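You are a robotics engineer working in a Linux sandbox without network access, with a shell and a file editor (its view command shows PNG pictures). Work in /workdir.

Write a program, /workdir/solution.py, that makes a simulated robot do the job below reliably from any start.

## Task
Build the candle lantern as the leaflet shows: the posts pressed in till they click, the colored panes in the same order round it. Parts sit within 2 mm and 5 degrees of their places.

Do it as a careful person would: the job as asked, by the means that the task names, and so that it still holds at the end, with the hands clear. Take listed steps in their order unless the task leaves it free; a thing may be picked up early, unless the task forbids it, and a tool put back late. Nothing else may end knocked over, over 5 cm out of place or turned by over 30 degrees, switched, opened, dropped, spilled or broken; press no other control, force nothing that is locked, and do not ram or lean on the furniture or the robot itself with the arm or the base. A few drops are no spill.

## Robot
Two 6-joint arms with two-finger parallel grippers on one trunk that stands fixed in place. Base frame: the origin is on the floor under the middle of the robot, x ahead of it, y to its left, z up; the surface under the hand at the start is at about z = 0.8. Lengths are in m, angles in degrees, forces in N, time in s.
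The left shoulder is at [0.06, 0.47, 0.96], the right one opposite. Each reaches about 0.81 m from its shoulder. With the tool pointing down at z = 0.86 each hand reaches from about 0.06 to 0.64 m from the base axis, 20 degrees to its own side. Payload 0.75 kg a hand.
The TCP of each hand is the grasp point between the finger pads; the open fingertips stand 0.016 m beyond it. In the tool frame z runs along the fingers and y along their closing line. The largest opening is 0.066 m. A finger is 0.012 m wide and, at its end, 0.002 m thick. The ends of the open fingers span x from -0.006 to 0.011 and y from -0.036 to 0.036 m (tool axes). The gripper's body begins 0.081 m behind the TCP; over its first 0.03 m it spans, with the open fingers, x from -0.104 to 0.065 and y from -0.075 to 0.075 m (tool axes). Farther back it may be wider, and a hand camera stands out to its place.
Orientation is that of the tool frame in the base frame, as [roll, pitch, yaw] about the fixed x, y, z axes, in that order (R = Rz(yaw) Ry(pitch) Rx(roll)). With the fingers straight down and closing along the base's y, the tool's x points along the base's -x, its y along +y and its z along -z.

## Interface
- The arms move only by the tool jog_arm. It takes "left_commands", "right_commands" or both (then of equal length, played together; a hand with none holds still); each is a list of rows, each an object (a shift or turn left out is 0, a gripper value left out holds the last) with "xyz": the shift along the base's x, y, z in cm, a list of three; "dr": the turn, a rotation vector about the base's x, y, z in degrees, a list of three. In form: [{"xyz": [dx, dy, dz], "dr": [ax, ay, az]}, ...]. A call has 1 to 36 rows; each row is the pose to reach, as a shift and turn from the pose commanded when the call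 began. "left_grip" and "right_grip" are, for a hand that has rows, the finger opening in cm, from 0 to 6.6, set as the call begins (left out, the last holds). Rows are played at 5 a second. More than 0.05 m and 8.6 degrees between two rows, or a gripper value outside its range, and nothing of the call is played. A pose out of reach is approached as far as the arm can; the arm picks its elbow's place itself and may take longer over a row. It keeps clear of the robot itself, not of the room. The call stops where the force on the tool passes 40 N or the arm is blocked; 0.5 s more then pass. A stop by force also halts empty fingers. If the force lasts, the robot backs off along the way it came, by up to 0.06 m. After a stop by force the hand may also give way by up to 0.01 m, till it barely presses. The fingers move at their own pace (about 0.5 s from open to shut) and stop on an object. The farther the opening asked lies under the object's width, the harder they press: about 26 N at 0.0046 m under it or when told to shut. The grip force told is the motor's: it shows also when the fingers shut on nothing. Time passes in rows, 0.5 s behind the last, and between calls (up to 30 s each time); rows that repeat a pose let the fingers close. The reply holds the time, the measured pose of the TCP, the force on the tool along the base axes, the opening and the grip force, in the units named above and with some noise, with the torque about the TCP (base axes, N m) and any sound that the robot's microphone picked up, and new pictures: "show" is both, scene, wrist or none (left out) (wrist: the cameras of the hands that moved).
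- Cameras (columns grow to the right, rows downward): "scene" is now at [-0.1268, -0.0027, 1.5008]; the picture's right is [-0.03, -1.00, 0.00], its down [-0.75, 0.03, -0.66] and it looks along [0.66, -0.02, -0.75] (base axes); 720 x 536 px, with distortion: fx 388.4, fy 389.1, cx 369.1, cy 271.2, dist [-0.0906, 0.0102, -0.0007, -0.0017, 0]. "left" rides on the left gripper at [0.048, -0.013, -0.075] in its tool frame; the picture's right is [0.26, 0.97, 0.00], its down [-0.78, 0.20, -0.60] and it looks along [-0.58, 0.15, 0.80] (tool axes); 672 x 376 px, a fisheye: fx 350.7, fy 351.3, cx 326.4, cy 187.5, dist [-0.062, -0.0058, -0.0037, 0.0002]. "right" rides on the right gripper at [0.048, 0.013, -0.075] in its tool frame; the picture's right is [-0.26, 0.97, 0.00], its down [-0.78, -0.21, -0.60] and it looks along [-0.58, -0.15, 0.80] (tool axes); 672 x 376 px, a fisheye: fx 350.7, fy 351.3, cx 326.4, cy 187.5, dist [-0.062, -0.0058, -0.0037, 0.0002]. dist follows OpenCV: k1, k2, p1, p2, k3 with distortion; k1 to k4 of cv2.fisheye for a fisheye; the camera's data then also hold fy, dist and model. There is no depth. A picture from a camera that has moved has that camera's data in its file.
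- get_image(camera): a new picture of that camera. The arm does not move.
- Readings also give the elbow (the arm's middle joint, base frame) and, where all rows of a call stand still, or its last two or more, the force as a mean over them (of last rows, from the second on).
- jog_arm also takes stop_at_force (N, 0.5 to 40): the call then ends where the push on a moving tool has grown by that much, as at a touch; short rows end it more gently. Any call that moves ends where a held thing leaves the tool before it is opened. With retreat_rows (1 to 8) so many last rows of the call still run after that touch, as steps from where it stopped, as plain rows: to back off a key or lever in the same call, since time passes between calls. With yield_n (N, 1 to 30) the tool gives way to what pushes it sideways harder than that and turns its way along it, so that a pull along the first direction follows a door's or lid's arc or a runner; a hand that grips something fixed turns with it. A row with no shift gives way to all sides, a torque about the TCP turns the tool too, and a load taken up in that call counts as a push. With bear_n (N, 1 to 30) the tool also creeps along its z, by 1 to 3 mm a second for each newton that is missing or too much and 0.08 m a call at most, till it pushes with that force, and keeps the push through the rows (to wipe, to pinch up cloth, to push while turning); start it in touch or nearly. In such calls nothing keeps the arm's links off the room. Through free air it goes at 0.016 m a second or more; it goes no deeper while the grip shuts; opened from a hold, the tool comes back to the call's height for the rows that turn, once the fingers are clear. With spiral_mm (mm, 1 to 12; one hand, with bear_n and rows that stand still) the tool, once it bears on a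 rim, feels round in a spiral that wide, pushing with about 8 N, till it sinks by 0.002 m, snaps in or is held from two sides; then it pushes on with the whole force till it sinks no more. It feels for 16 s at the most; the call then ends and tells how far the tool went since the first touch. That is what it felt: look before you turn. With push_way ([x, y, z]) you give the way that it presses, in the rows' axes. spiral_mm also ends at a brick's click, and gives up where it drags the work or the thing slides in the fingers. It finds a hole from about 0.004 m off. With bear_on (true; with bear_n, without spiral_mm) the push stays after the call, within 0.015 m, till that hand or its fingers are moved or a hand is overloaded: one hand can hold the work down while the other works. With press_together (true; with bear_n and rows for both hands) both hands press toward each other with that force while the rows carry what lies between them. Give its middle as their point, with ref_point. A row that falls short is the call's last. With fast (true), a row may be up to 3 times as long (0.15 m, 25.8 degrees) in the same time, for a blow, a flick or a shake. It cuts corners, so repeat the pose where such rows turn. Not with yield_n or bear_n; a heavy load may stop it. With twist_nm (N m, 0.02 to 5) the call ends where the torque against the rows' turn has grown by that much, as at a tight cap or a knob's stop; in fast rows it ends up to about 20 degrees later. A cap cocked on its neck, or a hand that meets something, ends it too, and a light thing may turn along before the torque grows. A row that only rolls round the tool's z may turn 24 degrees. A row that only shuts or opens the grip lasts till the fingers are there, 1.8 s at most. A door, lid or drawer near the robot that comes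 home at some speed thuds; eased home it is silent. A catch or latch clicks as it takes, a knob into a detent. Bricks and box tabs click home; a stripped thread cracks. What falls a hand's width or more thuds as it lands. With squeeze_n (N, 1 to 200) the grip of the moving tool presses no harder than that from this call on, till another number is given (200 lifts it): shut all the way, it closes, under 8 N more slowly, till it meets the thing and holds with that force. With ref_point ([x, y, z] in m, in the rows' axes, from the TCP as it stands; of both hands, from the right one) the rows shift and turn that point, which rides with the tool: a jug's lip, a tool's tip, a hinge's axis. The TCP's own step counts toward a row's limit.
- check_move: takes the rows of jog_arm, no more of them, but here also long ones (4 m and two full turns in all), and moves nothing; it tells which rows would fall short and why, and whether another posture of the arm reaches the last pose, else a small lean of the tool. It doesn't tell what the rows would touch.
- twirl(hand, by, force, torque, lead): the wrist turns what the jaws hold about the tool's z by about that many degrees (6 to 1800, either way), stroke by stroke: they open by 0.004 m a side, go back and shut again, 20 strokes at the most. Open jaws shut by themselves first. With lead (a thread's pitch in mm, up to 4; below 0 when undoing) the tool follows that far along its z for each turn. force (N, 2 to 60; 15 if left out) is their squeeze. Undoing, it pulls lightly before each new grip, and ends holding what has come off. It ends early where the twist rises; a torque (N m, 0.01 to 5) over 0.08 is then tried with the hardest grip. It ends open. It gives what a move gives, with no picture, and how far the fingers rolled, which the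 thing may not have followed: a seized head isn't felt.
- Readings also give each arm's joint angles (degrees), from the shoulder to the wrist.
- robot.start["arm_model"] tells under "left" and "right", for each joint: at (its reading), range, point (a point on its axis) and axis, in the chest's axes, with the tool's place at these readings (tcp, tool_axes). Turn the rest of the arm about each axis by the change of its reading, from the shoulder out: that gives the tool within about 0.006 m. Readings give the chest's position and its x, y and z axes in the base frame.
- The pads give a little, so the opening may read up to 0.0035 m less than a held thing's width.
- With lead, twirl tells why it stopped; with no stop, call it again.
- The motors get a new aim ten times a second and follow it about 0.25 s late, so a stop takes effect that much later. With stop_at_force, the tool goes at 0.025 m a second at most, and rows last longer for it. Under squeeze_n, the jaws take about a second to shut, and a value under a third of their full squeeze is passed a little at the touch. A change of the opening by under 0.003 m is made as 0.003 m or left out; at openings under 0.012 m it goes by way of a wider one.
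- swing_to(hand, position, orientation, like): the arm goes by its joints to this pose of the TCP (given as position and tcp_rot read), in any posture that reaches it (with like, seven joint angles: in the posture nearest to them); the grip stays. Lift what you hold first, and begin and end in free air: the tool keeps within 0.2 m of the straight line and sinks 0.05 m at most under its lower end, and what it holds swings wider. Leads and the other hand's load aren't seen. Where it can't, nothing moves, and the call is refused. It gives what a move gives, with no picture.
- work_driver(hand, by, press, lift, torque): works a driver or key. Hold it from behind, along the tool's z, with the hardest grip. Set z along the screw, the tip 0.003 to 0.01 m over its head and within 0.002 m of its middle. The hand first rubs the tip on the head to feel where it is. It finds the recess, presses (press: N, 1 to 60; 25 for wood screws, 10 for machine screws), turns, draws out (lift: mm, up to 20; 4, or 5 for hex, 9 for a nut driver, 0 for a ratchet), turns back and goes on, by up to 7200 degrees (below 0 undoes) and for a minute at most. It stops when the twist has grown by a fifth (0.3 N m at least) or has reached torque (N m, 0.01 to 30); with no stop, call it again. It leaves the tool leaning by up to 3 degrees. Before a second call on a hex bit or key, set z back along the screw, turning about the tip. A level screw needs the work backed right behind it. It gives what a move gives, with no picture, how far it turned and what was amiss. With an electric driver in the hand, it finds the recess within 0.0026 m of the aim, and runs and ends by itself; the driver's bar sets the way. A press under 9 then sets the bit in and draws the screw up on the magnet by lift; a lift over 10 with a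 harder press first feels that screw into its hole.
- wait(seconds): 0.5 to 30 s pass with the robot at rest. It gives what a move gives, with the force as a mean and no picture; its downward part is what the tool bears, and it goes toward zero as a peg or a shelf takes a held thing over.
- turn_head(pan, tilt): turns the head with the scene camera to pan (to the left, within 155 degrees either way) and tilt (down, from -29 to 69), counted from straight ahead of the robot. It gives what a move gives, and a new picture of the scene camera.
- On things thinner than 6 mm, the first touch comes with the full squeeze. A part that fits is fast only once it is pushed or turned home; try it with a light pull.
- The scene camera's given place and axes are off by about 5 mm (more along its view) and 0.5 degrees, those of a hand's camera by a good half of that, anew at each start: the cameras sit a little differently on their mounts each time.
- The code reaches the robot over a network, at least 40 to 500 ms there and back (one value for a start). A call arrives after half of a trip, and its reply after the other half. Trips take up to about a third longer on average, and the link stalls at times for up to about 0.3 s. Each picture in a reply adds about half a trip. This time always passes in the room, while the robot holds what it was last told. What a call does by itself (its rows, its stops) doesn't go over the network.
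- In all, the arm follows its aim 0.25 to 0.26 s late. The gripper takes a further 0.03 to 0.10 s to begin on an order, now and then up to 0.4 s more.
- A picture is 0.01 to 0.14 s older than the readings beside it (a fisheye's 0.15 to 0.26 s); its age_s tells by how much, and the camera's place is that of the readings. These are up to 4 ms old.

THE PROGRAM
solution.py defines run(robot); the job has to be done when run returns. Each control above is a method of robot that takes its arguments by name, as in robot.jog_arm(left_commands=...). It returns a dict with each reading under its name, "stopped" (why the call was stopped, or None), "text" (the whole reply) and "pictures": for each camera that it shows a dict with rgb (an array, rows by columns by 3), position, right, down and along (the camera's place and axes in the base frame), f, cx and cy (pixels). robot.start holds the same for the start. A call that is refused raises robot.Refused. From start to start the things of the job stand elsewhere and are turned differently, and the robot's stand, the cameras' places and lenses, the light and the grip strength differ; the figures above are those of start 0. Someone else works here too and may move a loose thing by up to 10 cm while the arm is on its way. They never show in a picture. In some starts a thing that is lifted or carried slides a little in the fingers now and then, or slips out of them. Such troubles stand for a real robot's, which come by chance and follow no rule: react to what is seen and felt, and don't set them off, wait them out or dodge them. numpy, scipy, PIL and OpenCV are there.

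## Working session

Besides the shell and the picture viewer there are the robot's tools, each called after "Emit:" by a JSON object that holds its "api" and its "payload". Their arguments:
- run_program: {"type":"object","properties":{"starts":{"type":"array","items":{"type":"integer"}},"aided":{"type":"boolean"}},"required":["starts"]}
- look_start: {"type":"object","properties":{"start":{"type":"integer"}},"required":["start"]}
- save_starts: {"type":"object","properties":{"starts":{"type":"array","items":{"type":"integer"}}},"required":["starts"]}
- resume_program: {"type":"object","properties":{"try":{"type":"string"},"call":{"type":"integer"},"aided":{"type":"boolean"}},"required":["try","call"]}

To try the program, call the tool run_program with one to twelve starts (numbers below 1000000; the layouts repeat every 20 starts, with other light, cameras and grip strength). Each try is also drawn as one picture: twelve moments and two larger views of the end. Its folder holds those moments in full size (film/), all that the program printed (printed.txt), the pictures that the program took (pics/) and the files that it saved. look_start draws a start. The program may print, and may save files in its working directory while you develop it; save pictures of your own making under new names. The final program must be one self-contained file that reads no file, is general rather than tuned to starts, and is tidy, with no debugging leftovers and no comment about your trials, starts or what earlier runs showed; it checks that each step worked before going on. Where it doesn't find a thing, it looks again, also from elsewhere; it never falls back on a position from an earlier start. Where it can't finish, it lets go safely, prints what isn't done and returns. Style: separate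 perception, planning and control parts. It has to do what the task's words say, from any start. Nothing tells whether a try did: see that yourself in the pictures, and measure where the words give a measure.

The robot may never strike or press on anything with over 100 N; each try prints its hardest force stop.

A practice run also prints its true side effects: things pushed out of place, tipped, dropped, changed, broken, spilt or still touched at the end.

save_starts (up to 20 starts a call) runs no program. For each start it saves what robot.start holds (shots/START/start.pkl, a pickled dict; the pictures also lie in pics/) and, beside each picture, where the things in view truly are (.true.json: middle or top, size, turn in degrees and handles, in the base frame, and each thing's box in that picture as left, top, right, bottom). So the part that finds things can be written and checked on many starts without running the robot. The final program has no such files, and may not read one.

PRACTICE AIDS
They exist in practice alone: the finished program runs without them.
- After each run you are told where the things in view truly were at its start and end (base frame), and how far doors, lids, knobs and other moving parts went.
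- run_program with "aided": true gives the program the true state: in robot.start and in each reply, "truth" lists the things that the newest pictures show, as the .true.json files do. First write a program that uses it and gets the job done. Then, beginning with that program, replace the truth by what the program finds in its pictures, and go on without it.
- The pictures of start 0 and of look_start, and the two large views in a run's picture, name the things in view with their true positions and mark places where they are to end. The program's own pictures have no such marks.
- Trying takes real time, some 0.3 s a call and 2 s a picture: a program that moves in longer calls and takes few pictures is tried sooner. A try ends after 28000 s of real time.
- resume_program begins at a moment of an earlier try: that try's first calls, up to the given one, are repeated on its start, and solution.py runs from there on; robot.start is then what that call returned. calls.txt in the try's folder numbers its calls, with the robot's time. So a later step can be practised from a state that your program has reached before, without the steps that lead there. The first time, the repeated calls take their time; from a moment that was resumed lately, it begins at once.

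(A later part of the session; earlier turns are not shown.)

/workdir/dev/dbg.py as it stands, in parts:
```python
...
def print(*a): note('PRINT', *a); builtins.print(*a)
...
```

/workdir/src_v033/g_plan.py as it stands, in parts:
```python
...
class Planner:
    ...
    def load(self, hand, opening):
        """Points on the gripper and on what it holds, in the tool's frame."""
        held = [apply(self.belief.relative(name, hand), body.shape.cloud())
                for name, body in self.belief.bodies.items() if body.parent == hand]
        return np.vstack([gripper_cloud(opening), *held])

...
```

```bash
cd /workdir && cat src/p_job.py
```

```text
# ======================================================================================
# The job: each step is done, checked, and tried again where it went wrong
# ======================================================================================

class Builder:
    PARKS = {"left": posed(DOWN, (0.3, 0.6, 1.08)), "right": posed(DOWN, (0.3, -0.6, 1.08))}
    GAZES = ((0, 50), (14, 42), (-14, 58))
    HEAD_ERROR, RACK_ERROR = spread(9, 0, 0, 0), spread(5, 0, 0, 0)
    IN_HAND = np.array([1 * MM, 0.5 * MM, 1 * MM, 1.5 * DEG, 2 * DEG, 1.5 * DEG])
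    DIPS = np.array([(0, 0), (0, 0), (-1, 0), (0, 0), (0, 1), (0, -1), (1, 0), (-1, 1), (-1, -1),
                     (-2, 0), (-2, 2), (-2, -2), (-3, 0), (0, 2), (0, -2), (2, 0)])
    TRIES = 5

    def __init__(self, robot):
        self.rig = Rig(robot)
        self.belief, self.arms = self.rig.belief, self.rig.arms
        self.planner = Planner(self.belief)
        self.steps, self.doubts = list(STEPS), []
        self.surveys, self.guesses, self.oriented, self.origins = [], {}, set(), {}

    # Getting about

    def make_room(self, hand):
        """Parks the other hand, unless that is at work."""
        if not self.belief.children(OTHER[hand]):
            self.park(OTHER[hand])

    def travel(self, hand, goal, opening=None):
        """Goes to a tool pose over whatever is in the way."""
        self.make_room(hand)
        arm = self.arms[hand]
        opening = None if self.belief.children(hand) else opening
        arm.move(*self.planner.route(hand, goal, max(arm.opening, opening or 0))[0], grip=opening)

    def park(self, hand):
        arm = self.arms[hand]
        if gap_between(arm.tool, self.PARKS[hand])[0] > 0.06:
            arm.move(*self.planner.route(hand, self.PARKS[hand], arm.opening)[0])

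    def let_go(self, hand, kind):
        """Opens the fingers and draws them back along their length."""
        arm = self.arms[hand]
        arm.grip(kind.loose)
        for back, opening in ((35 * MM, None), (40 * MM, 60 * MM)):
            arm.move(self.planner.within_reach(hand, arm.tool @ shift(z=-back), arm.tool[:3, 3]), stride=14 * MM, grip=opening)
        if arm.adrift:
            arm.anchor()

    # Finding things

    def locate(self, survey):
        """By name, the guesses of a survey at the mats, the lantern and the loose parts."""
        if not survey.mats:
            return {}
        bodies = self.belief.bodies
        found = {name: [Guess(mat, Survey.MAT_ERROR)] for name, mat in zip(MATS, survey.mats)}
        found["plinth"] = survey.find_lantern([(name, bodies[name].shape, bodies[name].pose) for name in self.planner.seated()],
                                              yaw_of(self.belief.pose("plinth")) if "plinth" in bodies else 0.0)
        for step in reversed(self.steps):
            if not self.holds(step):
                sought = bool(self.surveys) and step is self.steps[0]
                found[step.name] = survey.find(step.name, step.kind.shape, thorough=sought)
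        found = {name: guesses for name, guesses in found.items() if guesses}
        posts = [name for name in reversed(found) if name.endswith("post") and not found[name][0].rough]
        found.update(zip(posts, sorted((found[name] for name in posts), key=lambda guesses: guesses[0].pose[1, 3])))
        return found

    def survey(self):
        """Starts afresh with all that stands on the table, as the head's camera sees it."""
        step, sights = self.steps[0], []
        for pan, tilt in self.GAZES:
            survey = Survey(self.rig.head_picture(pan, tilt), *self.surveys[:1])
            found = self.locate(survey)
            note('survey', {name: [fmt(guess.pose) for guess in guesses] for name, guesses in found.items()})
            if "plinth" in found:
                sights.append((step.name in found, survey, found))
                if step.name in found or self.holds(step):
                    break
        if not sights:
            raise Mishap("the plinth cannot be found")
        _, survey, self.guesses = max(sights, key=lambda sight: sight[0])
        self.surveys.append(survey)
        for name in self.belief.children(None):
            del self.belief.bodies[name]
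        for name, guesses in self.guesses.items():
            self.belief.place(name, MAT if name in MATS else kind_of(name).shape, *guesses[0])
        self.belief.doubt_together(self.guesses, self.HEAD_ERROR)
        for kind in Survey.RACKS:
            self.belief.doubt_together([name for name in self.guesses if name.endswith(kind)], self.RACK_ERROR)
        self.oriented.clear()

    def suppose(self, name, guess):
        """Believes a guess of the survey, put right by as much as the mats have been since."""
        error = np.mean([self.belief.pose(mat) - self.belief.bodies[mat].pose for mat in MATS], axis=0)[:3, 3]
        self.belief.place(name, kind_of(name).shape, shift(*error) @ guess.pose, np.hypot(guess.deviations, self.RACK_ERROR))

    def stations(self, hand, target):
        """Takes a free hand's camera to one side of the target after another."""
        self.make_room(hand)
        tried = []
        for tool in self.planner.viewpoints(hand, target):
            if (len(tried) < 4 and all(gap_between(tool, other)[1] > 35 * DEG for other in tried)
                    and self.planner.route(hand, tool, 66 * MM)[1] > 10 * MM):
                tried.append(tool)
                self.travel(hand, tool, 66 * MM)
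                note('view', hand, 'cam', (self.belief.pose((hand, 'mount'))[:3, 3] - target).round(3), 'tilt %.0f' % (lean_of(tool @ DOWN) / DEG))
                yield self.arms[hand]

    def glances(self, hand, target, *names):
        """Sightings of the named parts from one side after another."""
        return (arm.look(*names) for arm in self.stations(hand, target))

    def inspect(self, hand, name, views=1, company=(), target=None):
        """Looks at a part till it has been seen so many times."""
        for seen in self.glances(hand, self.belief.middle(name) if target is None else target, name, *company):
            views -= bool(seen[name])
            if views == 0:
                return
        raise Mishap(f"the {name} is not where it was")

    def verify(self, step):
        """Tells whether a loose part is clearly seen from two sides, in any posture, about where it is believed."""
        belief, name, clear, sure = self.belief, step.name, 0, False
        for count, arm in enumerate(self.stations(step.hand, belief.middle(name))):
            picture = self.rig.picture(arm.hand)
            postures = [self.surveys[-1].resting(belief.middle(name), posture) for posture in step.kind.postures]
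            if belief.recognise(arm.hand, picture, name, postures):
                note('recognised', fmt(belief.pose(name)))
                clear, sure = 0, False
            if belief.observe(arm.hand, picture, [name, *self.planner.neighbours(name)])[name].clear:
                clear += 1
                sure |= belief.tell_ends(arm.hand, picture, name) or lean_of(belief.pose(name)) < 60 * DEG
            if clear >= 2 and sure:
                note('inspected', clear, fmt(self.belief.pose(step.name)))
                return True
            if (clear, count) == (0, 2):
                break
        return False

    def seek(self, step):
        """Goes through the survey's guesses at a part till one holds."""
        for guess in self.guesses.get(step.name, ()):
            if step.name not in self.belief.bodies:
                self.suppose(step.name, guess)
            if not guess.rough or self.verify(step):
                return
            del self.belief.bodies[step.name]
        raise Mishap(f"the {step.name} cannot be found")

    def orient(self, hand):
        """Ties a hand's sense of place to the lantern and the mats."""
        if hand not in self.oriented:
            self.inspect(hand, "plinth", 2, MATS)
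            self.oriented.add(hand)

    # Taking hold

    def reach_for(self, hand, name, hold, company, opening):
        """Puts the open fingers round a part, guided by the hand's camera, which follows the first of the company."""
        arm = self.arms[hand]

        def tool(back, aside=0.0):
            pose = self.belief.pose(name) @ hold
            return self.planner.within_reach(hand, pose @ shift(aside, 0, -back), pose[:3, 3])

        self.travel(hand, tool(85 * MM, 15 * MM), max(opening, 50 * MM))
        if not arm.look(*company)[company[0]]:
            raise Mishap(f"the {name} is not where it was")
        arm.move(tool(45 * MM), grip=opening)
        if arm.look(*company)[company[0]].missing:
            raise Mishap(f"the {name} has been moved")
        arm.move(tool(0), stride=12 * MM)
        note('reach', name, fmt(inverse(hold) @ self.belief.relative(hand, name)))
        if gap_between(arm.tool, tool(0))[0] > 15 * MM:
            arm.move(tool(45 * MM), stride=12 * MM)
            raise Mishap(f"something is in the way to the {name}")

    def take(self, step, kind, hold):
        arm, name = self.arms[step.hand], step.name
        note('hold', name, fmt(hold @ DOWN), 'tilt %.0f' % (lean_of(hold @ DOWN) / DEG))
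        self.reach_for(step.hand, name, hold, [name] + self.planner.neighbours(name), kind.opening)
        arm.grip(0)
        status(arm, 'gripped')
        self.origins[name] = self.belief.pose(name)
        self.rig.sounds.clear()
        self.belief.place(name, kind.shape, arm.tool @ self.planner.as_gripped(step.hand, name, hold), self.IN_HAND, step.hand)
        arm.move(raised(arm.tool, kind.lift), stride=6 * MM)
        self.check_held(step)
        note('held', fmt(hold @ self.belief.relative(name, step.hand)))

    def holds(self, step):
        return step.name in self.belief.children(step.hand)

    def feels_held(self, step):
        return step.kind.width / 3 < self.arms[step.hand].opening < step.kind.width + 6 * MM

    def check_held(self, step, *others, seen_already=False):
        """Makes sure that the part is between the fingers, and finds how it sits there."""
        arm, name = self.arms[step.hand], step.name
        if not self.feels_held(step):
            raise Mishap(f"the {name} is not in the hand")
        if arm.look(name, *others)[name].missing and not seen_already:
            self.belief.doubt(name, 2.5 * Belief.GRIP_SLACK)
            if not arm.look(name, *others)[name]:
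                raise Mishap(f"the {name} is not seen in the hand")

    def set_down(self, step, rest):
        """Puts the held part down in this pose and lets go."""
        arm = self.arms[step.hand]

        def tool(height):
            return raised(rest, height) @ self.belief.relative(step.hand, step.name)

        self.travel(step.hand, tool(step.kind.lift))
        self.check_held(step, *MATS)
        arm.move(tool(-2 * MM), stride=3 * MM, may_stop=True, stop_at_force=15)
        status(arm, 'set down'); note(fmt(inverse(rest) @ self.belief.pose(step.name)))
        self.belief.place(step.name, step.kind.shape, rest, spread(4, 1, 1, 4))
        self.let_go(step.hand, step.kind)

    def set_right(self, step):
        """Sets a part that lies or is held badly down so that it can be taken better."""
        rests = self.planner.rests(step)
        if not self.holds(step):
            hold = self.planner.choose_rescue(step, rests)
            if hold is None:
                raise Mishap(f"the {step.name} is out of reach")
            self.take(step, step.kind.fallen(), hold)
        rest = self.planner.choose_rest(step, rests)
        note('rest', None if rest is None else fmt(rest))
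        self.set_down(step, self.origins[step.name] if rest is None else rest)
        if not self.verify(step):
            raise Mishap(f"the {step.name} has not stayed as it was set down")

    # Fitting

    def tool_for(self, step, seat, height, offset=(0, 0)):
        """The tool's pose with the held part this far over its seat."""
        return self.belief.pose("plinth") @ seat @ shift(*offset, height) @ self.belief.relative(step.hand, step.name)

    def foot(self, step):
        return apply(self.belief.pose(step.name), Z * step.kind.foot)

    def foot_ends(self, step, seat):
        """Where the ends of the part's foot are, from their places on the rim."""
        ends = np.array([(-step.kind.half, 0, step.kind.foot), (step.kind.half, 0, step.kind.foot)])
        return apply(inverse(seat) @ self.belief.relative(step.name, "plinth"), ends) - ends - Z * step.kind.depth

    def check_both(self, step):
        """Looks at the lantern and the held part, from the side and from the hand that holds it."""
        side = self.arms[OTHER[step.hand]].look("plinth", step.name)
        if side["plinth"].missing:
            raise Mishap("the lantern has been moved")
        self.check_held(step, *["plinth"] * (not step.kind.covers), seen_already=bool(side[step.name]))

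    def carry(self, step, seat):
        """Brings the held part to just over its seat, and the other hand's camera to where it sees both."""
        kind, hand = step.kind, step.hand
        rim = apply(self.belief.pose("plinth") @ seat, Z * (kind.foot + kind.depth))

        def over(height):
            return self.planner.within_reach(hand, self.tool_for(step, seat, kind.depth + height), rim + Z * height)

        self.travel(hand, over(max(22 * MM, self.planner.lantern_top() + Planner.ROUTE_GAP - rim[2])))
        self.inspect(OTHER[hand], "plinth", company=[step.name], target=np.r_[rim[:2], PLINTH_TOP + 60 * MM])
        self.arms[hand].move(over(18 * MM))
        self.check_both(step)

    def line_up(self, step, seat, descent, offset):
        """Hovers over the rim till the joints that stick are right, and tells whether they are."""
        kind = step.kind
        for _ in range(6):
            descent.aim(self.tool_for(step, seat, kind.depth, offset), self.foot(step))
            descent.hover((9 * MM, 4 * MM, 3 * MM)[min(descent.landings, 2)])
            self.check_both(step)
            descent.learn()
            descent.aim(self.tool_for(step, seat, kind.depth, offset), self.foot(step))
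            miss = descent.stuck_miss(self.foot(step), kind.half)
            note('  hover', (self.foot_ends(step, seat) / MM).round(2).tolist(), 'side %.2f' % (miss / MM), 'dq', ((descent.goal - descent.height * descent.way - descent.arm.joints) / DEG).round(2))
            if descent.landings > 2 and np.abs(self.foot_ends(step, seat)[:, :2]).max() > 8 * MM:
                raise Mishap(f"the {step.name} cannot be brought over its place")
            if descent.landings > 1 and miss < 0.7 * kind.play:
                break
        return miss < 2 * kind.play

    def enter(self, step, seat, descent):
        """Dips the part on its place, and round about it, till it goes in."""
        arm, kind = self.arms[step.hand], step.kind
        for offset in self.planner.dip_offsets(step, seat, self.DIPS):
            if not self.line_up(step, seat, descent, offset):
                continue
            free = arm.force[2]
            descent.sink(descent.height + 7 * MM)
            note('  SINK', offset / MM, (self.foot_ends(step, seat) / MM).round(2).tolist(), 'F', arm.force, 'free', free, 'q', arm.joints / DEG)
            if arm.force[2] - free < 6 and self.foot_ends(step, seat)[:, 2].max() < -3.5 * MM:
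                self.check_both(step)
                note('  seen', (self.foot_ends(step, seat) / MM).round(2).tolist())
                ends = self.foot_ends(step, seat)
                if ends[:, 2].max() < -3 * MM and np.abs(ends[:, :2]).max() < kind.play + 1.5 * MM:
                    return
            self.belief.doubt("plinth", spread(0.7, 0, 0, 0.5))
        raise Mishap(f"the {step.name} does not go in")

    def lower(self, step, seat, descent):
        """Takes the part down as far as the fingers can follow."""
        arm, kind = self.arms[step.hand], step.kind
        height = self.planner.release_height(kind, self.tool_for(step, seat, 0))
        for tries_left in (3, 2, 1, 0):
            ends = self.foot_ends(step, seat)
            way = ends[:, 2].mean() + kind.depth - height
            status(arm, 'lowered'); note((ends / MM).round(2).tolist(), 'release', height)
            if way < 2.5 * MM + kind.glide / 3 and np.abs(ends[:, 1]).max() < 3 * MM:
                return
            if not tries_left:
                raise Mishap(f"the {step.name} sticks on its way down")
            if kind.glide:
                arm.move(self.tool_for(step, seat, height), stride=8 * MM)
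            else:
                descent.sink(np.clip(way, 0, 5 * MM))
            self.check_both(step)

    def click(self, arm, point):
        """Presses ever harder at a point till there is a click, or till the fingers slide."""
        heights = []
        for force in range(8, 37, 4):
            if self.rig.heard("snap") or (heights and heights[0] - heights[-1] > 7 * MM):
                break
            arm.press(point, force)
            heights.append(arm.tool[2, 3])
            status(arm, '  press %d z %.1f' % (force, (heights[-1] - heights[0]) / MM))
        arm.relax()

    def push_home(self, step):
        """Unless it has clicked, presses a post that stands in its socket down with the fingertips."""
        arm, pin = self.arms[step.hand], KINDS["pin"]
        for _ in range(2):
            hold = None if self.rig.heard("snap") else self.planner.choose_push(step)
            if hold is not None:
                note('NO CLICK')
                self.reach_for(step.hand, step.name, hold, ["plinth", step.name], pin.opening)
                arm.grip(pin.width + 2 * MM)
                self.click(arm, apply(self.belief.pose(step.name), Z * 100 * MM))
                self.let_go(step.hand, pin)
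        if not self.rig.heard("snap"):
            self.doubts.append(f"the {step.name} stands in its socket but was not heard to click")

    def suppose_seated(self, step, seat):
        self.belief.place(step.name, step.kind.shape, self.belief.pose("plinth") @ seat, spread(1, 1.5, 1, 1), "plinth")

    def sits(self, step, seat, sighting):
        miss = step_of(inverse(seat) @ self.belief.relative(step.name, "plinth"))
        note('RESULT', step.name, sighting, fmt(nudge(miss)), true_offset(self, step.name, seat))
        return sighting.clear and np.all(np.abs(miss) < spread(2, 2.5, 3, 5))

    def confirm(self, step, seat, *sightings):
        """Tells whether the part, supposed to be seated, is truly seen there; from then on it rides with the lantern."""
        glances = self.glances(step.hand, self.belief.middle(step.name), "plinth", step.name)
        for seen in itertools.chain(sightings, glances):
            if self.sits(step, seat, seen[step.name]):
                break
            self.suppose_seated(step, seat)
        else:
            del self.belief.bodies[step.name]
            return False
        if step.kind.clicks:
            self.push_home(step)
        doubt = spread(0, 0, 0, 0) if step.kind.clicks else spread(0.3, 0.1, 0.1, 0.3)
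        self.belief.place(step.name, step.kind.shape, self.belief.pose("plinth") @ seat, doubt, "plinth")
        return True

    def fit(self, step):
        seat = self.planner.choose_seat(step)
        if seat is None:
            raise Mishap(f"the {step.name}'s place is out of reach")
        self.carry(step, seat)
        descent = Descent(self.arms[step.hand])
        self.enter(step, seat, descent)
        self.lower(step, seat, descent)
        if step.kind.clicks:
            self.click(self.arms[step.hand], self.foot(step))
        self.suppose_seated(step, seat)
        self.belief.doubt("plinth", spread(1.5, 0, 0, 1))
        self.let_go(step.hand, step.kind)
        if not self.confirm(step, seat, self.arms[OTHER[step.hand]].look("plinth", step.name)):
            raise Mishap(f"the {step.name} is not in its place")

    # Sliding the lantern

    def stroke(self, hand, name, hold, stands):
        """Takes the lantern by one of its parts and slides it through the stands."""
        arm = self.arms[hand]
        note('stroke', hand, name, fmt(hold @ DOWN), fmt(stands[0]), fmt(stands[-1]))
        self.orient(hand)
        self.reach_for(hand, name, hold, ["plinth"] + [name] * (name not in self.belief.pieces("plinth")), kind_of(name).opening)
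        arm.grip(0)
        status(arm, 'gripped')
        held = inverse(self.planner.lantern) @ arm.tool

        def stand():
            pose = arm.tool @ inverse(held)
            return level(*pose[:2, 3], stands[-1][2, 3], yaw_of(pose))

        arm.move(*(stands[1:] @ held))
        status(arm, 'slid'); note(fmt(stand()))
        arm.move(stands[-1] @ inverse(stand()) @ stands[-1] @ held)
        arm.relax()
        status(arm, 'slid more'); note(fmt(stand()))
        self.belief.place("plinth", PLINTH, stand() @ inverse(self.planner.quarter), spread(4, 0.5, 0.2, 4))
        self.let_go(hand, kind_of(name))
        self.inspect(hand, "plinth", 1, MATS)
        note('slid to', fmt(self.planner.lantern), 'goal', fmt(stands[-1]))

    def slide(self, goal, favourite):
        for _ in range(4):
            distance, angle = gap_between(self.planner.lantern, goal)
            stroke = self.planner.choose_stroke(goal, favourite) if distance > 12 * MM or angle > 7 * DEG else None
            if stroke is None:
                return
            self.stroke(*stroke)

    # The whole

    def fell_into_place(self, step):
        """Looks whether a part that has left the hand sits in its seat."""
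        seat = self.planner.quarter @ step.seat
        self.suppose_seated(step, seat)
        return self.confirm(step, seat)

    def get_ready(self, step):
        """Slides the lantern as the coming steps need and takes the part. Tells whether that is held so as to fit."""
        if self.holds(step) and step.kind.rescues and self.planner.held_badly(step):
            return False
        for _ in range(3):
            goal = self.planner.better_stand([later for later in self.steps if later.hand == step.hand])
            if goal is None:
                break
            self.slide(goal, step.hand)
        hold = None if self.holds(step) else self.planner.choose_hold(step)
        if hold is not None:
            self.take(step, step.kind, hold)
        return self.holds(step)

    def do(self, step):
        self.orient(OTHER[step.hand] if self.holds(step) else step.hand)
        if not self.holds(step):
            if step.name in self.origins and self.fell_into_place(step):
                return
            self.seek(step)
        for tries_left in (3, 2, 1, 0):
            if self.get_ready(step):
                return self.fit(step)
            if not (tries_left and step.kind.rescues):
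                raise Mishap(f"the {step.name} is out of reach")
            self.set_right(step)

    def start_afresh(self, step):
        """Frees the hands from whatever they touch, keeps a part that is still held, and looks round."""
        if step.name in self.planner.seated() or self.holds(step) and not self.feels_held(step):
            del self.belief.bodies[step.name]
        for hand, arm in self.arms.items():
            if not self.belief.children(hand) and arm.opening < 54 * MM:
                arm.grip(arm.opening + 12 * MM, may_stop=True)
        for hand in (OTHER[step.hand], step.hand):
            self.park(hand)
            self.arms[hand].anchor()
        self.survey()

    def build(self):
        """Does the steps in their order, and leaves the hands empty and clear."""
        failures = 0
        while self.steps and failures < self.TRIES:
            step = self.steps[0]
            note('=====', step.name)
            self.planner.blur = failures
            try:
                if failures or step.name not in self.belief.bodies:
                    self.start_afresh(step)
                self.do(step)
                self.steps.pop(0)
                failures = 0
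            except Mishap as mishap:
                print(f"While fitting the {step.name}: {mishap}.")
                failures += 1
        chores = [lambda: self.set_down(step, self.origins[step.name])] * (self.holds(step) and self.feels_held(step))
        for chore in chores + [lambda hand=hand: self.park(hand) for hand in (OTHER[step.hand], step.hand)]:
            try:
                chore()
            except Mishap as mishap:
                print(f"While clearing up: {mishap}.")


def run(robot):
    builder = Builder(robot)
    builder.build()
    left = builder.doubts + [f"the {step.name} is not fitted" for step in builder.steps]
    print(f"Not done: {'; '.join(left)}." if left else "The lantern is built.")
```

```bash
cd /workdir && cat dev/mock.py; cat dev/y2.py; cat dev/truth.py; cat dev/dbg.py; cat dev/ed.py; nproc; free -g
```

```text
import sys,os,pickle,json
os.makedirs('/workdir/tmp/mock',exist_ok=True); os.chdir('/workdir/tmp/mock')
exec(open('/workdir/solution.py').read())
CL=gripper_cloud(.066)
class Mock:
    class Refused(Exception): pass
    def __init__(s,n):
        s.start=pickle.load(open(f'/workdir/shots/{n}/start.pkl','rb')); s.start['truth']=json.load(open(f'/workdir/shots/{n}/pics/000_scene.true.json'))['things']
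        s.aim={h:read_pose(s.start,h) for h in HANDS}; s.w={h:.066 for h in HANDS}; s.t=0; s.q={h:Linkage(h).solve(s.aim[h]) for h in HANDS}; s.pics=0
    def reply(s):
        r={'time_s':s.t,'stopped':None,'heard':'snap','truth':[]}
        for h in HANDS:
            T=Linkage(h).tool(s.q[h]); r[h+'_position']=T[:3,3]; r[h+'_tcp_rot']=Rotation.from_matrix(T[:3,:3]).as_euler('xyz',degrees=True); r[h+'_width']=max(s.w[h],.036 if s.w[h]==0 else 0); r[h+'_contact_force']=[0,0,0]
        return r
    def settle(s,h):
        a=Arm.__new__(Arm); a.linkage=Linkage(h); c=a.linkage.solve(s.aim[h]); c=2*c-a.resting(c)
        if np.any(c<Linkage.LOW-3*DEG) or np.any(c>Linkage.HIGH+3*DEG): print('LIMIT',h,c/DEG)
        s.q[h]=s.q[h]+.05*(c-s.q[h]); s.q[h]=np.clip(s.q[h],c-Arm.BAND,c+Arm.BAND)
    def swing_to(s,hand,position,orientation):
        s.aim[hand]=posed(Rotation.from_euler('xyz',orientation,degrees=True).as_matrix(),position); s.settle(hand); s.t+=1; return s.reply()
    def turn_head(s,pan,tilt): return {**s.reply(),'pictures':s.start['pictures']}
    def jog_arm(s,**k):
        for h in HANDS:
            if h+'_commands' in k:
                a=s.aim[h]; assert 1<=len(k[h+'_commands'])<=36
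                for c in k[h+'_commands']:
                    n=posed(turn(np.array(c['dr'])*DEG)@a,a[:3,3]+np.array(c['xyz'])/100); d,g=gap_between(s.aim[h],n); assert d<.05 and g<8.6*DEG; s.aim[h]=n; s.settle(h); s.t+=.2; s.gap=min(getattr(s,'gap',1),GRIPPER.distance(apply(inverse(s.aim[OTHER[h]])@n,CL)))
                if h+'_grip' in k: s.w[h]=k[h+'_grip']/100
        s.t+=.7; return s.reply()
def picture(self,camera): self.robot.r.t+=1; self.robot.r.pics+=1
Rig.picture=picture; Belief.observe=lambda s,h,p,names:{n:Sighting(100,1) for n in names}; Belief.recognise=lambda *a: False; Belief.tell_ends=lambda *a: None
Builder.feels_held=lambda s,step: True
for n in map(int,sys.argv[1:]):
    if os.path.exists('out.txt'): os.remove('out.txt')
    m=Mock(n); t0=time.process_time(); run(m); o=open('out.txt').read(); builtins.print(n,'cpu %.0f'%(time.process_time()-t0),'pics',m.pics,'handgap %.0f'%(m.gap/MM),'limits',o.count('LIMIT'),o[o.find('Traceback'):] if 'Traceback' in o else o.splitlines()[-1])
def experiment(robot):
    b = Builder(robot)
    try: b.build()
    except Exception:
        import traceback; print(traceback.format_exc())
    print('END', b.rig.reply['time_s'], 'left', [s.name for s in b.steps])

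# ---- development helpers: seeding from the truth
TRUE_KINDS = {'lantern plinth': ('plinth', 9), 'votive candle': ('candle', -24), 'lantern top': ('top', -28.5), 'grooved post': ('post', -50.5)}
TRUE_KINDS.update({c + ' pane': (c + ' pane', -49) for c in ('pink', 'blue', 'green', 'yellow')})
def true_pose(t):
    name, dz = TRUE_KINDS[t['name']]
    R = turn(Z * t['yaw'] * DEG)
    return name, posed(R, np.array(t['centre']) + Z * dz * MM)
def seed(belief, planner, truth):
    posts = sorted([t for t in truth if t['name'] == 'grooved post'], key=lambda t: t['centre'][1])
    for t in truth:
        if t['name'] in TRUE_KINDS:
            name, pose = true_pose(t)
            if name == 'post': name = ('first', 'second', 'third', 'fourth')[posts.index(t)] + ' post'
            belief.place(name, kind_of(name).shape, pose, spread(4, .5 if name == 'plinth' else 1, .2 if name == 'plinth' else 1, 2))
    posts = [belief.pose(n) for n in belief.bodies if n.endswith('post')]; panes = [belief.pose(n) for n in belief.bodies if n.endswith('pane')]
    mats = [level(*np.mean(posts, 0)[:2, 3], MAT_TOP, wrap(yaw_of(posts[0]), np.pi / 2)) @ shift(x=-.055), level(*np.mean(panes, 0)[:2, 3], MAT_TOP, wrap(yaw_of(panes[0]), np.pi / 2)) @ shift(y=.065)]
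    for n, T in zip(MATS, mats): belief.place(n, MAT, T, spread(3, .5, .2, 1))
    planner.boards = mats


# ---- development helpers
import pickle, time
np.set_printoptions(linewidth=200, suppress=True, precision=2)
class Logged:
    def __init__(s, robot):
        s.r, s.start, s.Refused, s.log = robot, robot.start, robot.Refused, [('start', {}, robot.start)]
    def __getattr__(s, name):
        def f(**kw):
            out = getattr(s.r, name)(**kw)
            s.log.append((name, kw, out))
            return out
        return f
    def save(s):
        slim = [(n, k, {a: b for a, b in r.items() if a != 'pictures'}) for n, k, r in s.log]
        pickle.dump(slim, open('log.pkl', 'wb'))
def truth_of(reply, name, near=None):
    ts = [t for t in reply.get('truth', []) if name in t['name']]
    if near is not None: ts.sort(key=lambda t: np.linalg.norm(np.array(t['centre'][:2]) - near[:2]))
    return [(t['centre'], t['yaw'], t['tilt']) for t in ts[:1]]
def fmt(T):
    s = step_of(T); return '%s mm %s deg' % ((s[:3] / MM).round(2), (s[3:] / DEG).round(1))
def overlay(belief, hand, picture, names, tag):
    im = cv2.resize((255 * (picture.rgb[:, :, ::-1] / 255.) ** .7).astype(np.uint8), None, fx=2, fy=2, interpolation=cv2.INTER_CUBIC)
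    for k, n in enumerate(names):
        T = belief.relative(n, (hand, 'mount')); P, D = belief.visible_edges(picture, (hand, 'mount'), n, belief.compound(n), T)
        for u in picture.project(apply(T, P)):
            cv2.circle(im, tuple(np.round(((u + .5) * 2 - .5) * 16).astype(int).tolist()), 14, [(0, 255, 0), (255, 255, 0), (255, 0, 255), (0, 255, 255)][k % 4], -1, cv2.LINE_AA, 4)
    cv2.imwrite('ov_%s.jpg' % tag, im[::-1, ::-1])
real_observe, LOGGED = Belief.observe, []
def dbg_observe(self, hand, pic, names):
    n = len(LOGGED[-1].log) - 1
    before = pickle.dumps((self.mean, self.covariance, self.blocks, {k: (b.pose, b.parent, b.slack, b.fast) for k, b in self.bodies.items()}, self.joints, self.openings, self.mounts))
    open('bel_%03d.pkl' % n, 'wb').write(pickle.dumps((hand, names, before)))
    seen = real_observe(self, hand, pic, names)
    overlay(self, hand, pic, names, '%03d_%s' % (n, hand))
    note('  look', n, hand, ' '.join('%s:%d/%.2f' % (k, v.points, v.match) for k, v in seen.items()))
    return seen
Belief.observe = dbg_observe
def status(arm, tag=''):
    r = arm.rig.reply; h = arm.hand
    note(tag, '#%d t%.0f' % (len(arm.rig.robot.log) - 1, r['time_s']), 'F', r[h + '_contact_force'], 'w', r[h + '_width'], r['stopped'] or '', *[(k, r[k]) for k in r if not k.startswith(('left_', 'right_', 'chest', 'head', 'time', 'text', 'truth', 'pict', 'stopp')) and 'allow' not in k])
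def run(robot):
    robot = Logged(robot); LOGGED.append(robot)
    try: experiment(robot)
    finally: robot.save()
import builtins
def note(*a): open('out.txt', 'a').write(' '.join(map(str, a)) + '\n')
def print(*a): note('PRINT', *a); builtins.print(*a)
def true_offset(builder, name, seat):
    r = builder.rig.robot.log[-1][2]; tr = r.get('truth') or []
    pl = [true_pose(t)[1] for t in tr if t['name'] == 'lantern plinth']
    P = builder.belief.pose('plinth') @ seat
    ts = [t for t in tr if t['name'] in TRUE_KINDS and name.endswith(true_pose(t)[0])]
    if not ts: return 'no truth'
    t = min(ts, key=lambda t: np.linalg.norm(true_pose(t)[1][:3, 3] - P[:3, 3]))
    return 'true', t['centre'], t['yaw'], t['tilt'], ('rel', (apply(inverse(pl[0]), true_pose(t)[1][:3, 3]) / MM).round(1).tolist()) if pl else ''
def sub(path, old, new, count=1):
    path='/workdir/src/'+{'a':'a_geometry','b':'b_picture','c':'c_belief','d':'d_survey','g':'g_plan','m':'m_arm','p':'p_job'}[path]+'.py'
    s=open(path).read(); assert s.count(old)>=1,(path,old); open(path,'w').write(s.replace(old,new,count))
def cut(path, start, end, new):
    path='/workdir/src/'+{'a':'a_geometry','b':'b_picture','c':'c_belief','d':'d_survey','g':'g_plan','m':'m_arm','p':'p_job'}[path]+'.py'
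    s=open(path).read(); a=s.index(start); b=s.index(end,a) if end else len(s); open(path,'w').write(s[:a]+new+s[b:])
2
               total        used        free      shared  buff/cache   available
Mem:               3           0           3           0           0           3
Swap:              0           0           0
```

```bash
cd /workdir; ls shots | head -80; ls dev
```

```text
0
1
10
11
12
13
14
15
16
17
18
19
2
20
21
22
23
24
25
26
27
28
29
3
30
31
32
33
34
35
36
37
38
39
4
40
41
42
43
44
45
46
47
48
49
5
50
51
52
53
54
55
56
57
58
59
6
7
8
9
an2.py
an3.py
an4.py
an5.py
an6.py
an7.py
an8.py
an9.py
c1.py
c2.py
crop.py
dbg.py
e1.py
e2.py
e3.py
e4.py
e5.py
e6.py
ed.py
explib.py
f1.py
f2.py
f3.py
final.py
grid.py
ja.py
k1.py
k2.py
k3.py
k4.py
kin0.py
kin1.py
lg.py
lib.py
m1.py
m2.py
m3.py
m4.py
mk.sh
mock.py
mont.py
p1.py
p2.py
p3.py
plot.py
s1.py
s2.py
s3.py
s4.py
s5.py
short.py
sm.py
tm.py
tr.py
truth.py
v0.py
x1.py
x2.py
x3.py
x4.py
x5.py
x6.py
y1.py
y2.py
y3.py
y4.py
y4c.py
```

```bash
cd /workdir && cat > dev/lay.py <<'EOF'
import json, numpy as np
np.set_printoptions(linewidth=200, suppress=True, precision=0)
for n in range(20):
    th = json.load(open(f'/workdir/shots/{n}/pics/000_scene.true.json'))['things']
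    g = lambda k: [t for t in th if k in t['name']]
    posts = np.mean([t['centre'] for t in g('grooved post')], 0) * 1000
    panes = np.mean([t['centre'] for t in g(' pane')], 0) * 1000
    f = lambda t: '(%4.0f %4.0f %3.0f y%4.0f t%2.0f)' % (*(np.array(t['centre']) * 1000), t['yaw'], t['tilt'])
    print(n, 'postmat', (posts - (55, 0, 0))[:2], 'panemat', (panes + (0, 65, 0))[:2], 'plinth', f(g('plinth')[0]), 'top', f(g('lantern top')[0]), 'candle', f(g('candle')[0]))
print([t['name'] for t in th])
EOF
python3 dev/lay.py
```

```text
0 postmat [382. 310.] panemat [ 367. -259.] plinth ( 378   16 809 y 165 t 0) top ( 332 -189 836 y-172 t 0) candle ( 390  340 832 y 149 t 0)
1 postmat [418. 436.] panemat [ 441. -148.] plinth ( 459  122 809 y   3 t 0) top ( 426  -46 836 y-163 t 0) candle ( 468  259 828 y-130 t16)
2 postmat [380. 260.] panemat [ 362. -325.] plinth ( 344    0 809 y-109 t 0) top ( 374 -243 836 y -95 t 0) candle ( 478   86 829 y-142 t19)
3 postmat [378. 349.] panemat [ 374. -231.] plinth ( 369   91 809 y  -1 t 0) top ( 336 -107 836 y  99 t 0) candle ( 380  504 832 y -63 t 0)
4 postmat [370. 390.] panemat [ 382. -205.] plinth ( 345   80 809 y-114 t 0) top ( 323 -105 836 y 135 t 0) candle ( 369  306 832 y-104 t 0)
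5 postmat [357. 345.] panemat [ 362. -276.] plinth ( 325   28 809 y 176 t 0) top ( 398 -142 836 y  87 t 0) candle ( 291  442 832 y -27 t 0)
6 postmat [484. 234.] panemat [ 477. -350.] plinth ( 465  -51 809 y-168 t 0) top ( 506 -252 836 y -64 t 0) candle ( 413  131 832 y-179 t 0)
7 postmat [482. 223.] panemat [ 473. -378.] plinth ( 455  -69 809 y  14 t 0) top ( 468 -297 836 y -88 t 0) candle ( 396  137 832 y  32 t 0)
8 postmat [371. 429.] panemat [ 363. -182.] plinth ( 382   96 809 y 109 t 0) top ( 369 -101 836 y -92 t 0) candle ( 313  435 832 y -24 t 0)
9 postmat [418. 251.] panemat [ 414. -360.] plinth ( 412  -11 809 y 107 t 0) top ( 443 -221 836 y 167 t 0) candle ( 448  425 829 y  81 t18)
10 postmat [530. 310.] panemat [ 531. -303.] plinth ( 491   28 809 y 167 t 0) top ( 526 -169 836 y-104 t 0) candle ( 645  410 831 y-149 t 4)
11 postmat [380. 221.] panemat [ 378. -328.] plinth ( 355  -42 809 y-101 t 0) top ( 306 -250 836 y  93 t 0) candle ( 314  208 832 y 125 t 0)
12 postmat [378. 360.] panemat [ 377. -214.] plinth ( 346   75 809 y -56 t 0) top ( 306 -144 836 y  79 t 0) candle ( 523  437 819 y  98 t93)
13 postmat [468. 327.] panemat [ 476. -275.] plinth ( 435   -5 809 y -20 t 0) top ( 504 -197 836 y  15 t 0) candle ( 481  228 832 y 147 t 0)
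14 postmat [481. 207.] panemat [ 480. -370.] plinth ( 443  -63 809 y 122 t 0) top ( 400 -237 836 y   5 t 5) candle ( 469  328 832 y-109 t 0)
15 postmat [399. 379.] panemat [ 414. -226.] plinth ( 424   91 809 y -33 t 0) top ( 459  -97 836 y-107 t 0) candle ( 379  397 832 y -40 t 0)
16 postmat [404. 350.] panemat [ 432. -236.] plinth ( 419   62 809 y-102 t 0) top ( 357 -169 836 y  97 t 0) candle ( 409  299 832 y  20 t 0)
17 postmat [480. 360.] panemat [ 484. -194.] plinth ( 498   87 809 y -24 t 0) top ( 434 -117 836 y  39 t 0) candle ( 364  262 829 y-156 t18)
18 postmat [378. 383.] panemat [ 363. -184.] plinth ( 352  118 809 y-155 t 0) top ( 396 -111 836 y-107 t 0) candle ( 281  250 832 y  76 t 0)
19 postmat [520. 370.] panemat [ 528. -213.] plinth ( 527   84 809 y -27 t 0) top ( 542  -90 836 y  -6 t 0) candle ( 453  225 832 y-140 t 0)
['lantern plinth', 'votive candle', 'blue pane', 'pink pane', 'yellow pane', 'green pane', 'lantern top', 'grooved post', 'grooved post', 'grooved post', 'grooved post', 'post board', 'self-inking stamp', 'rubber stamp', 'open ink pad', 'rubber stamp']
```

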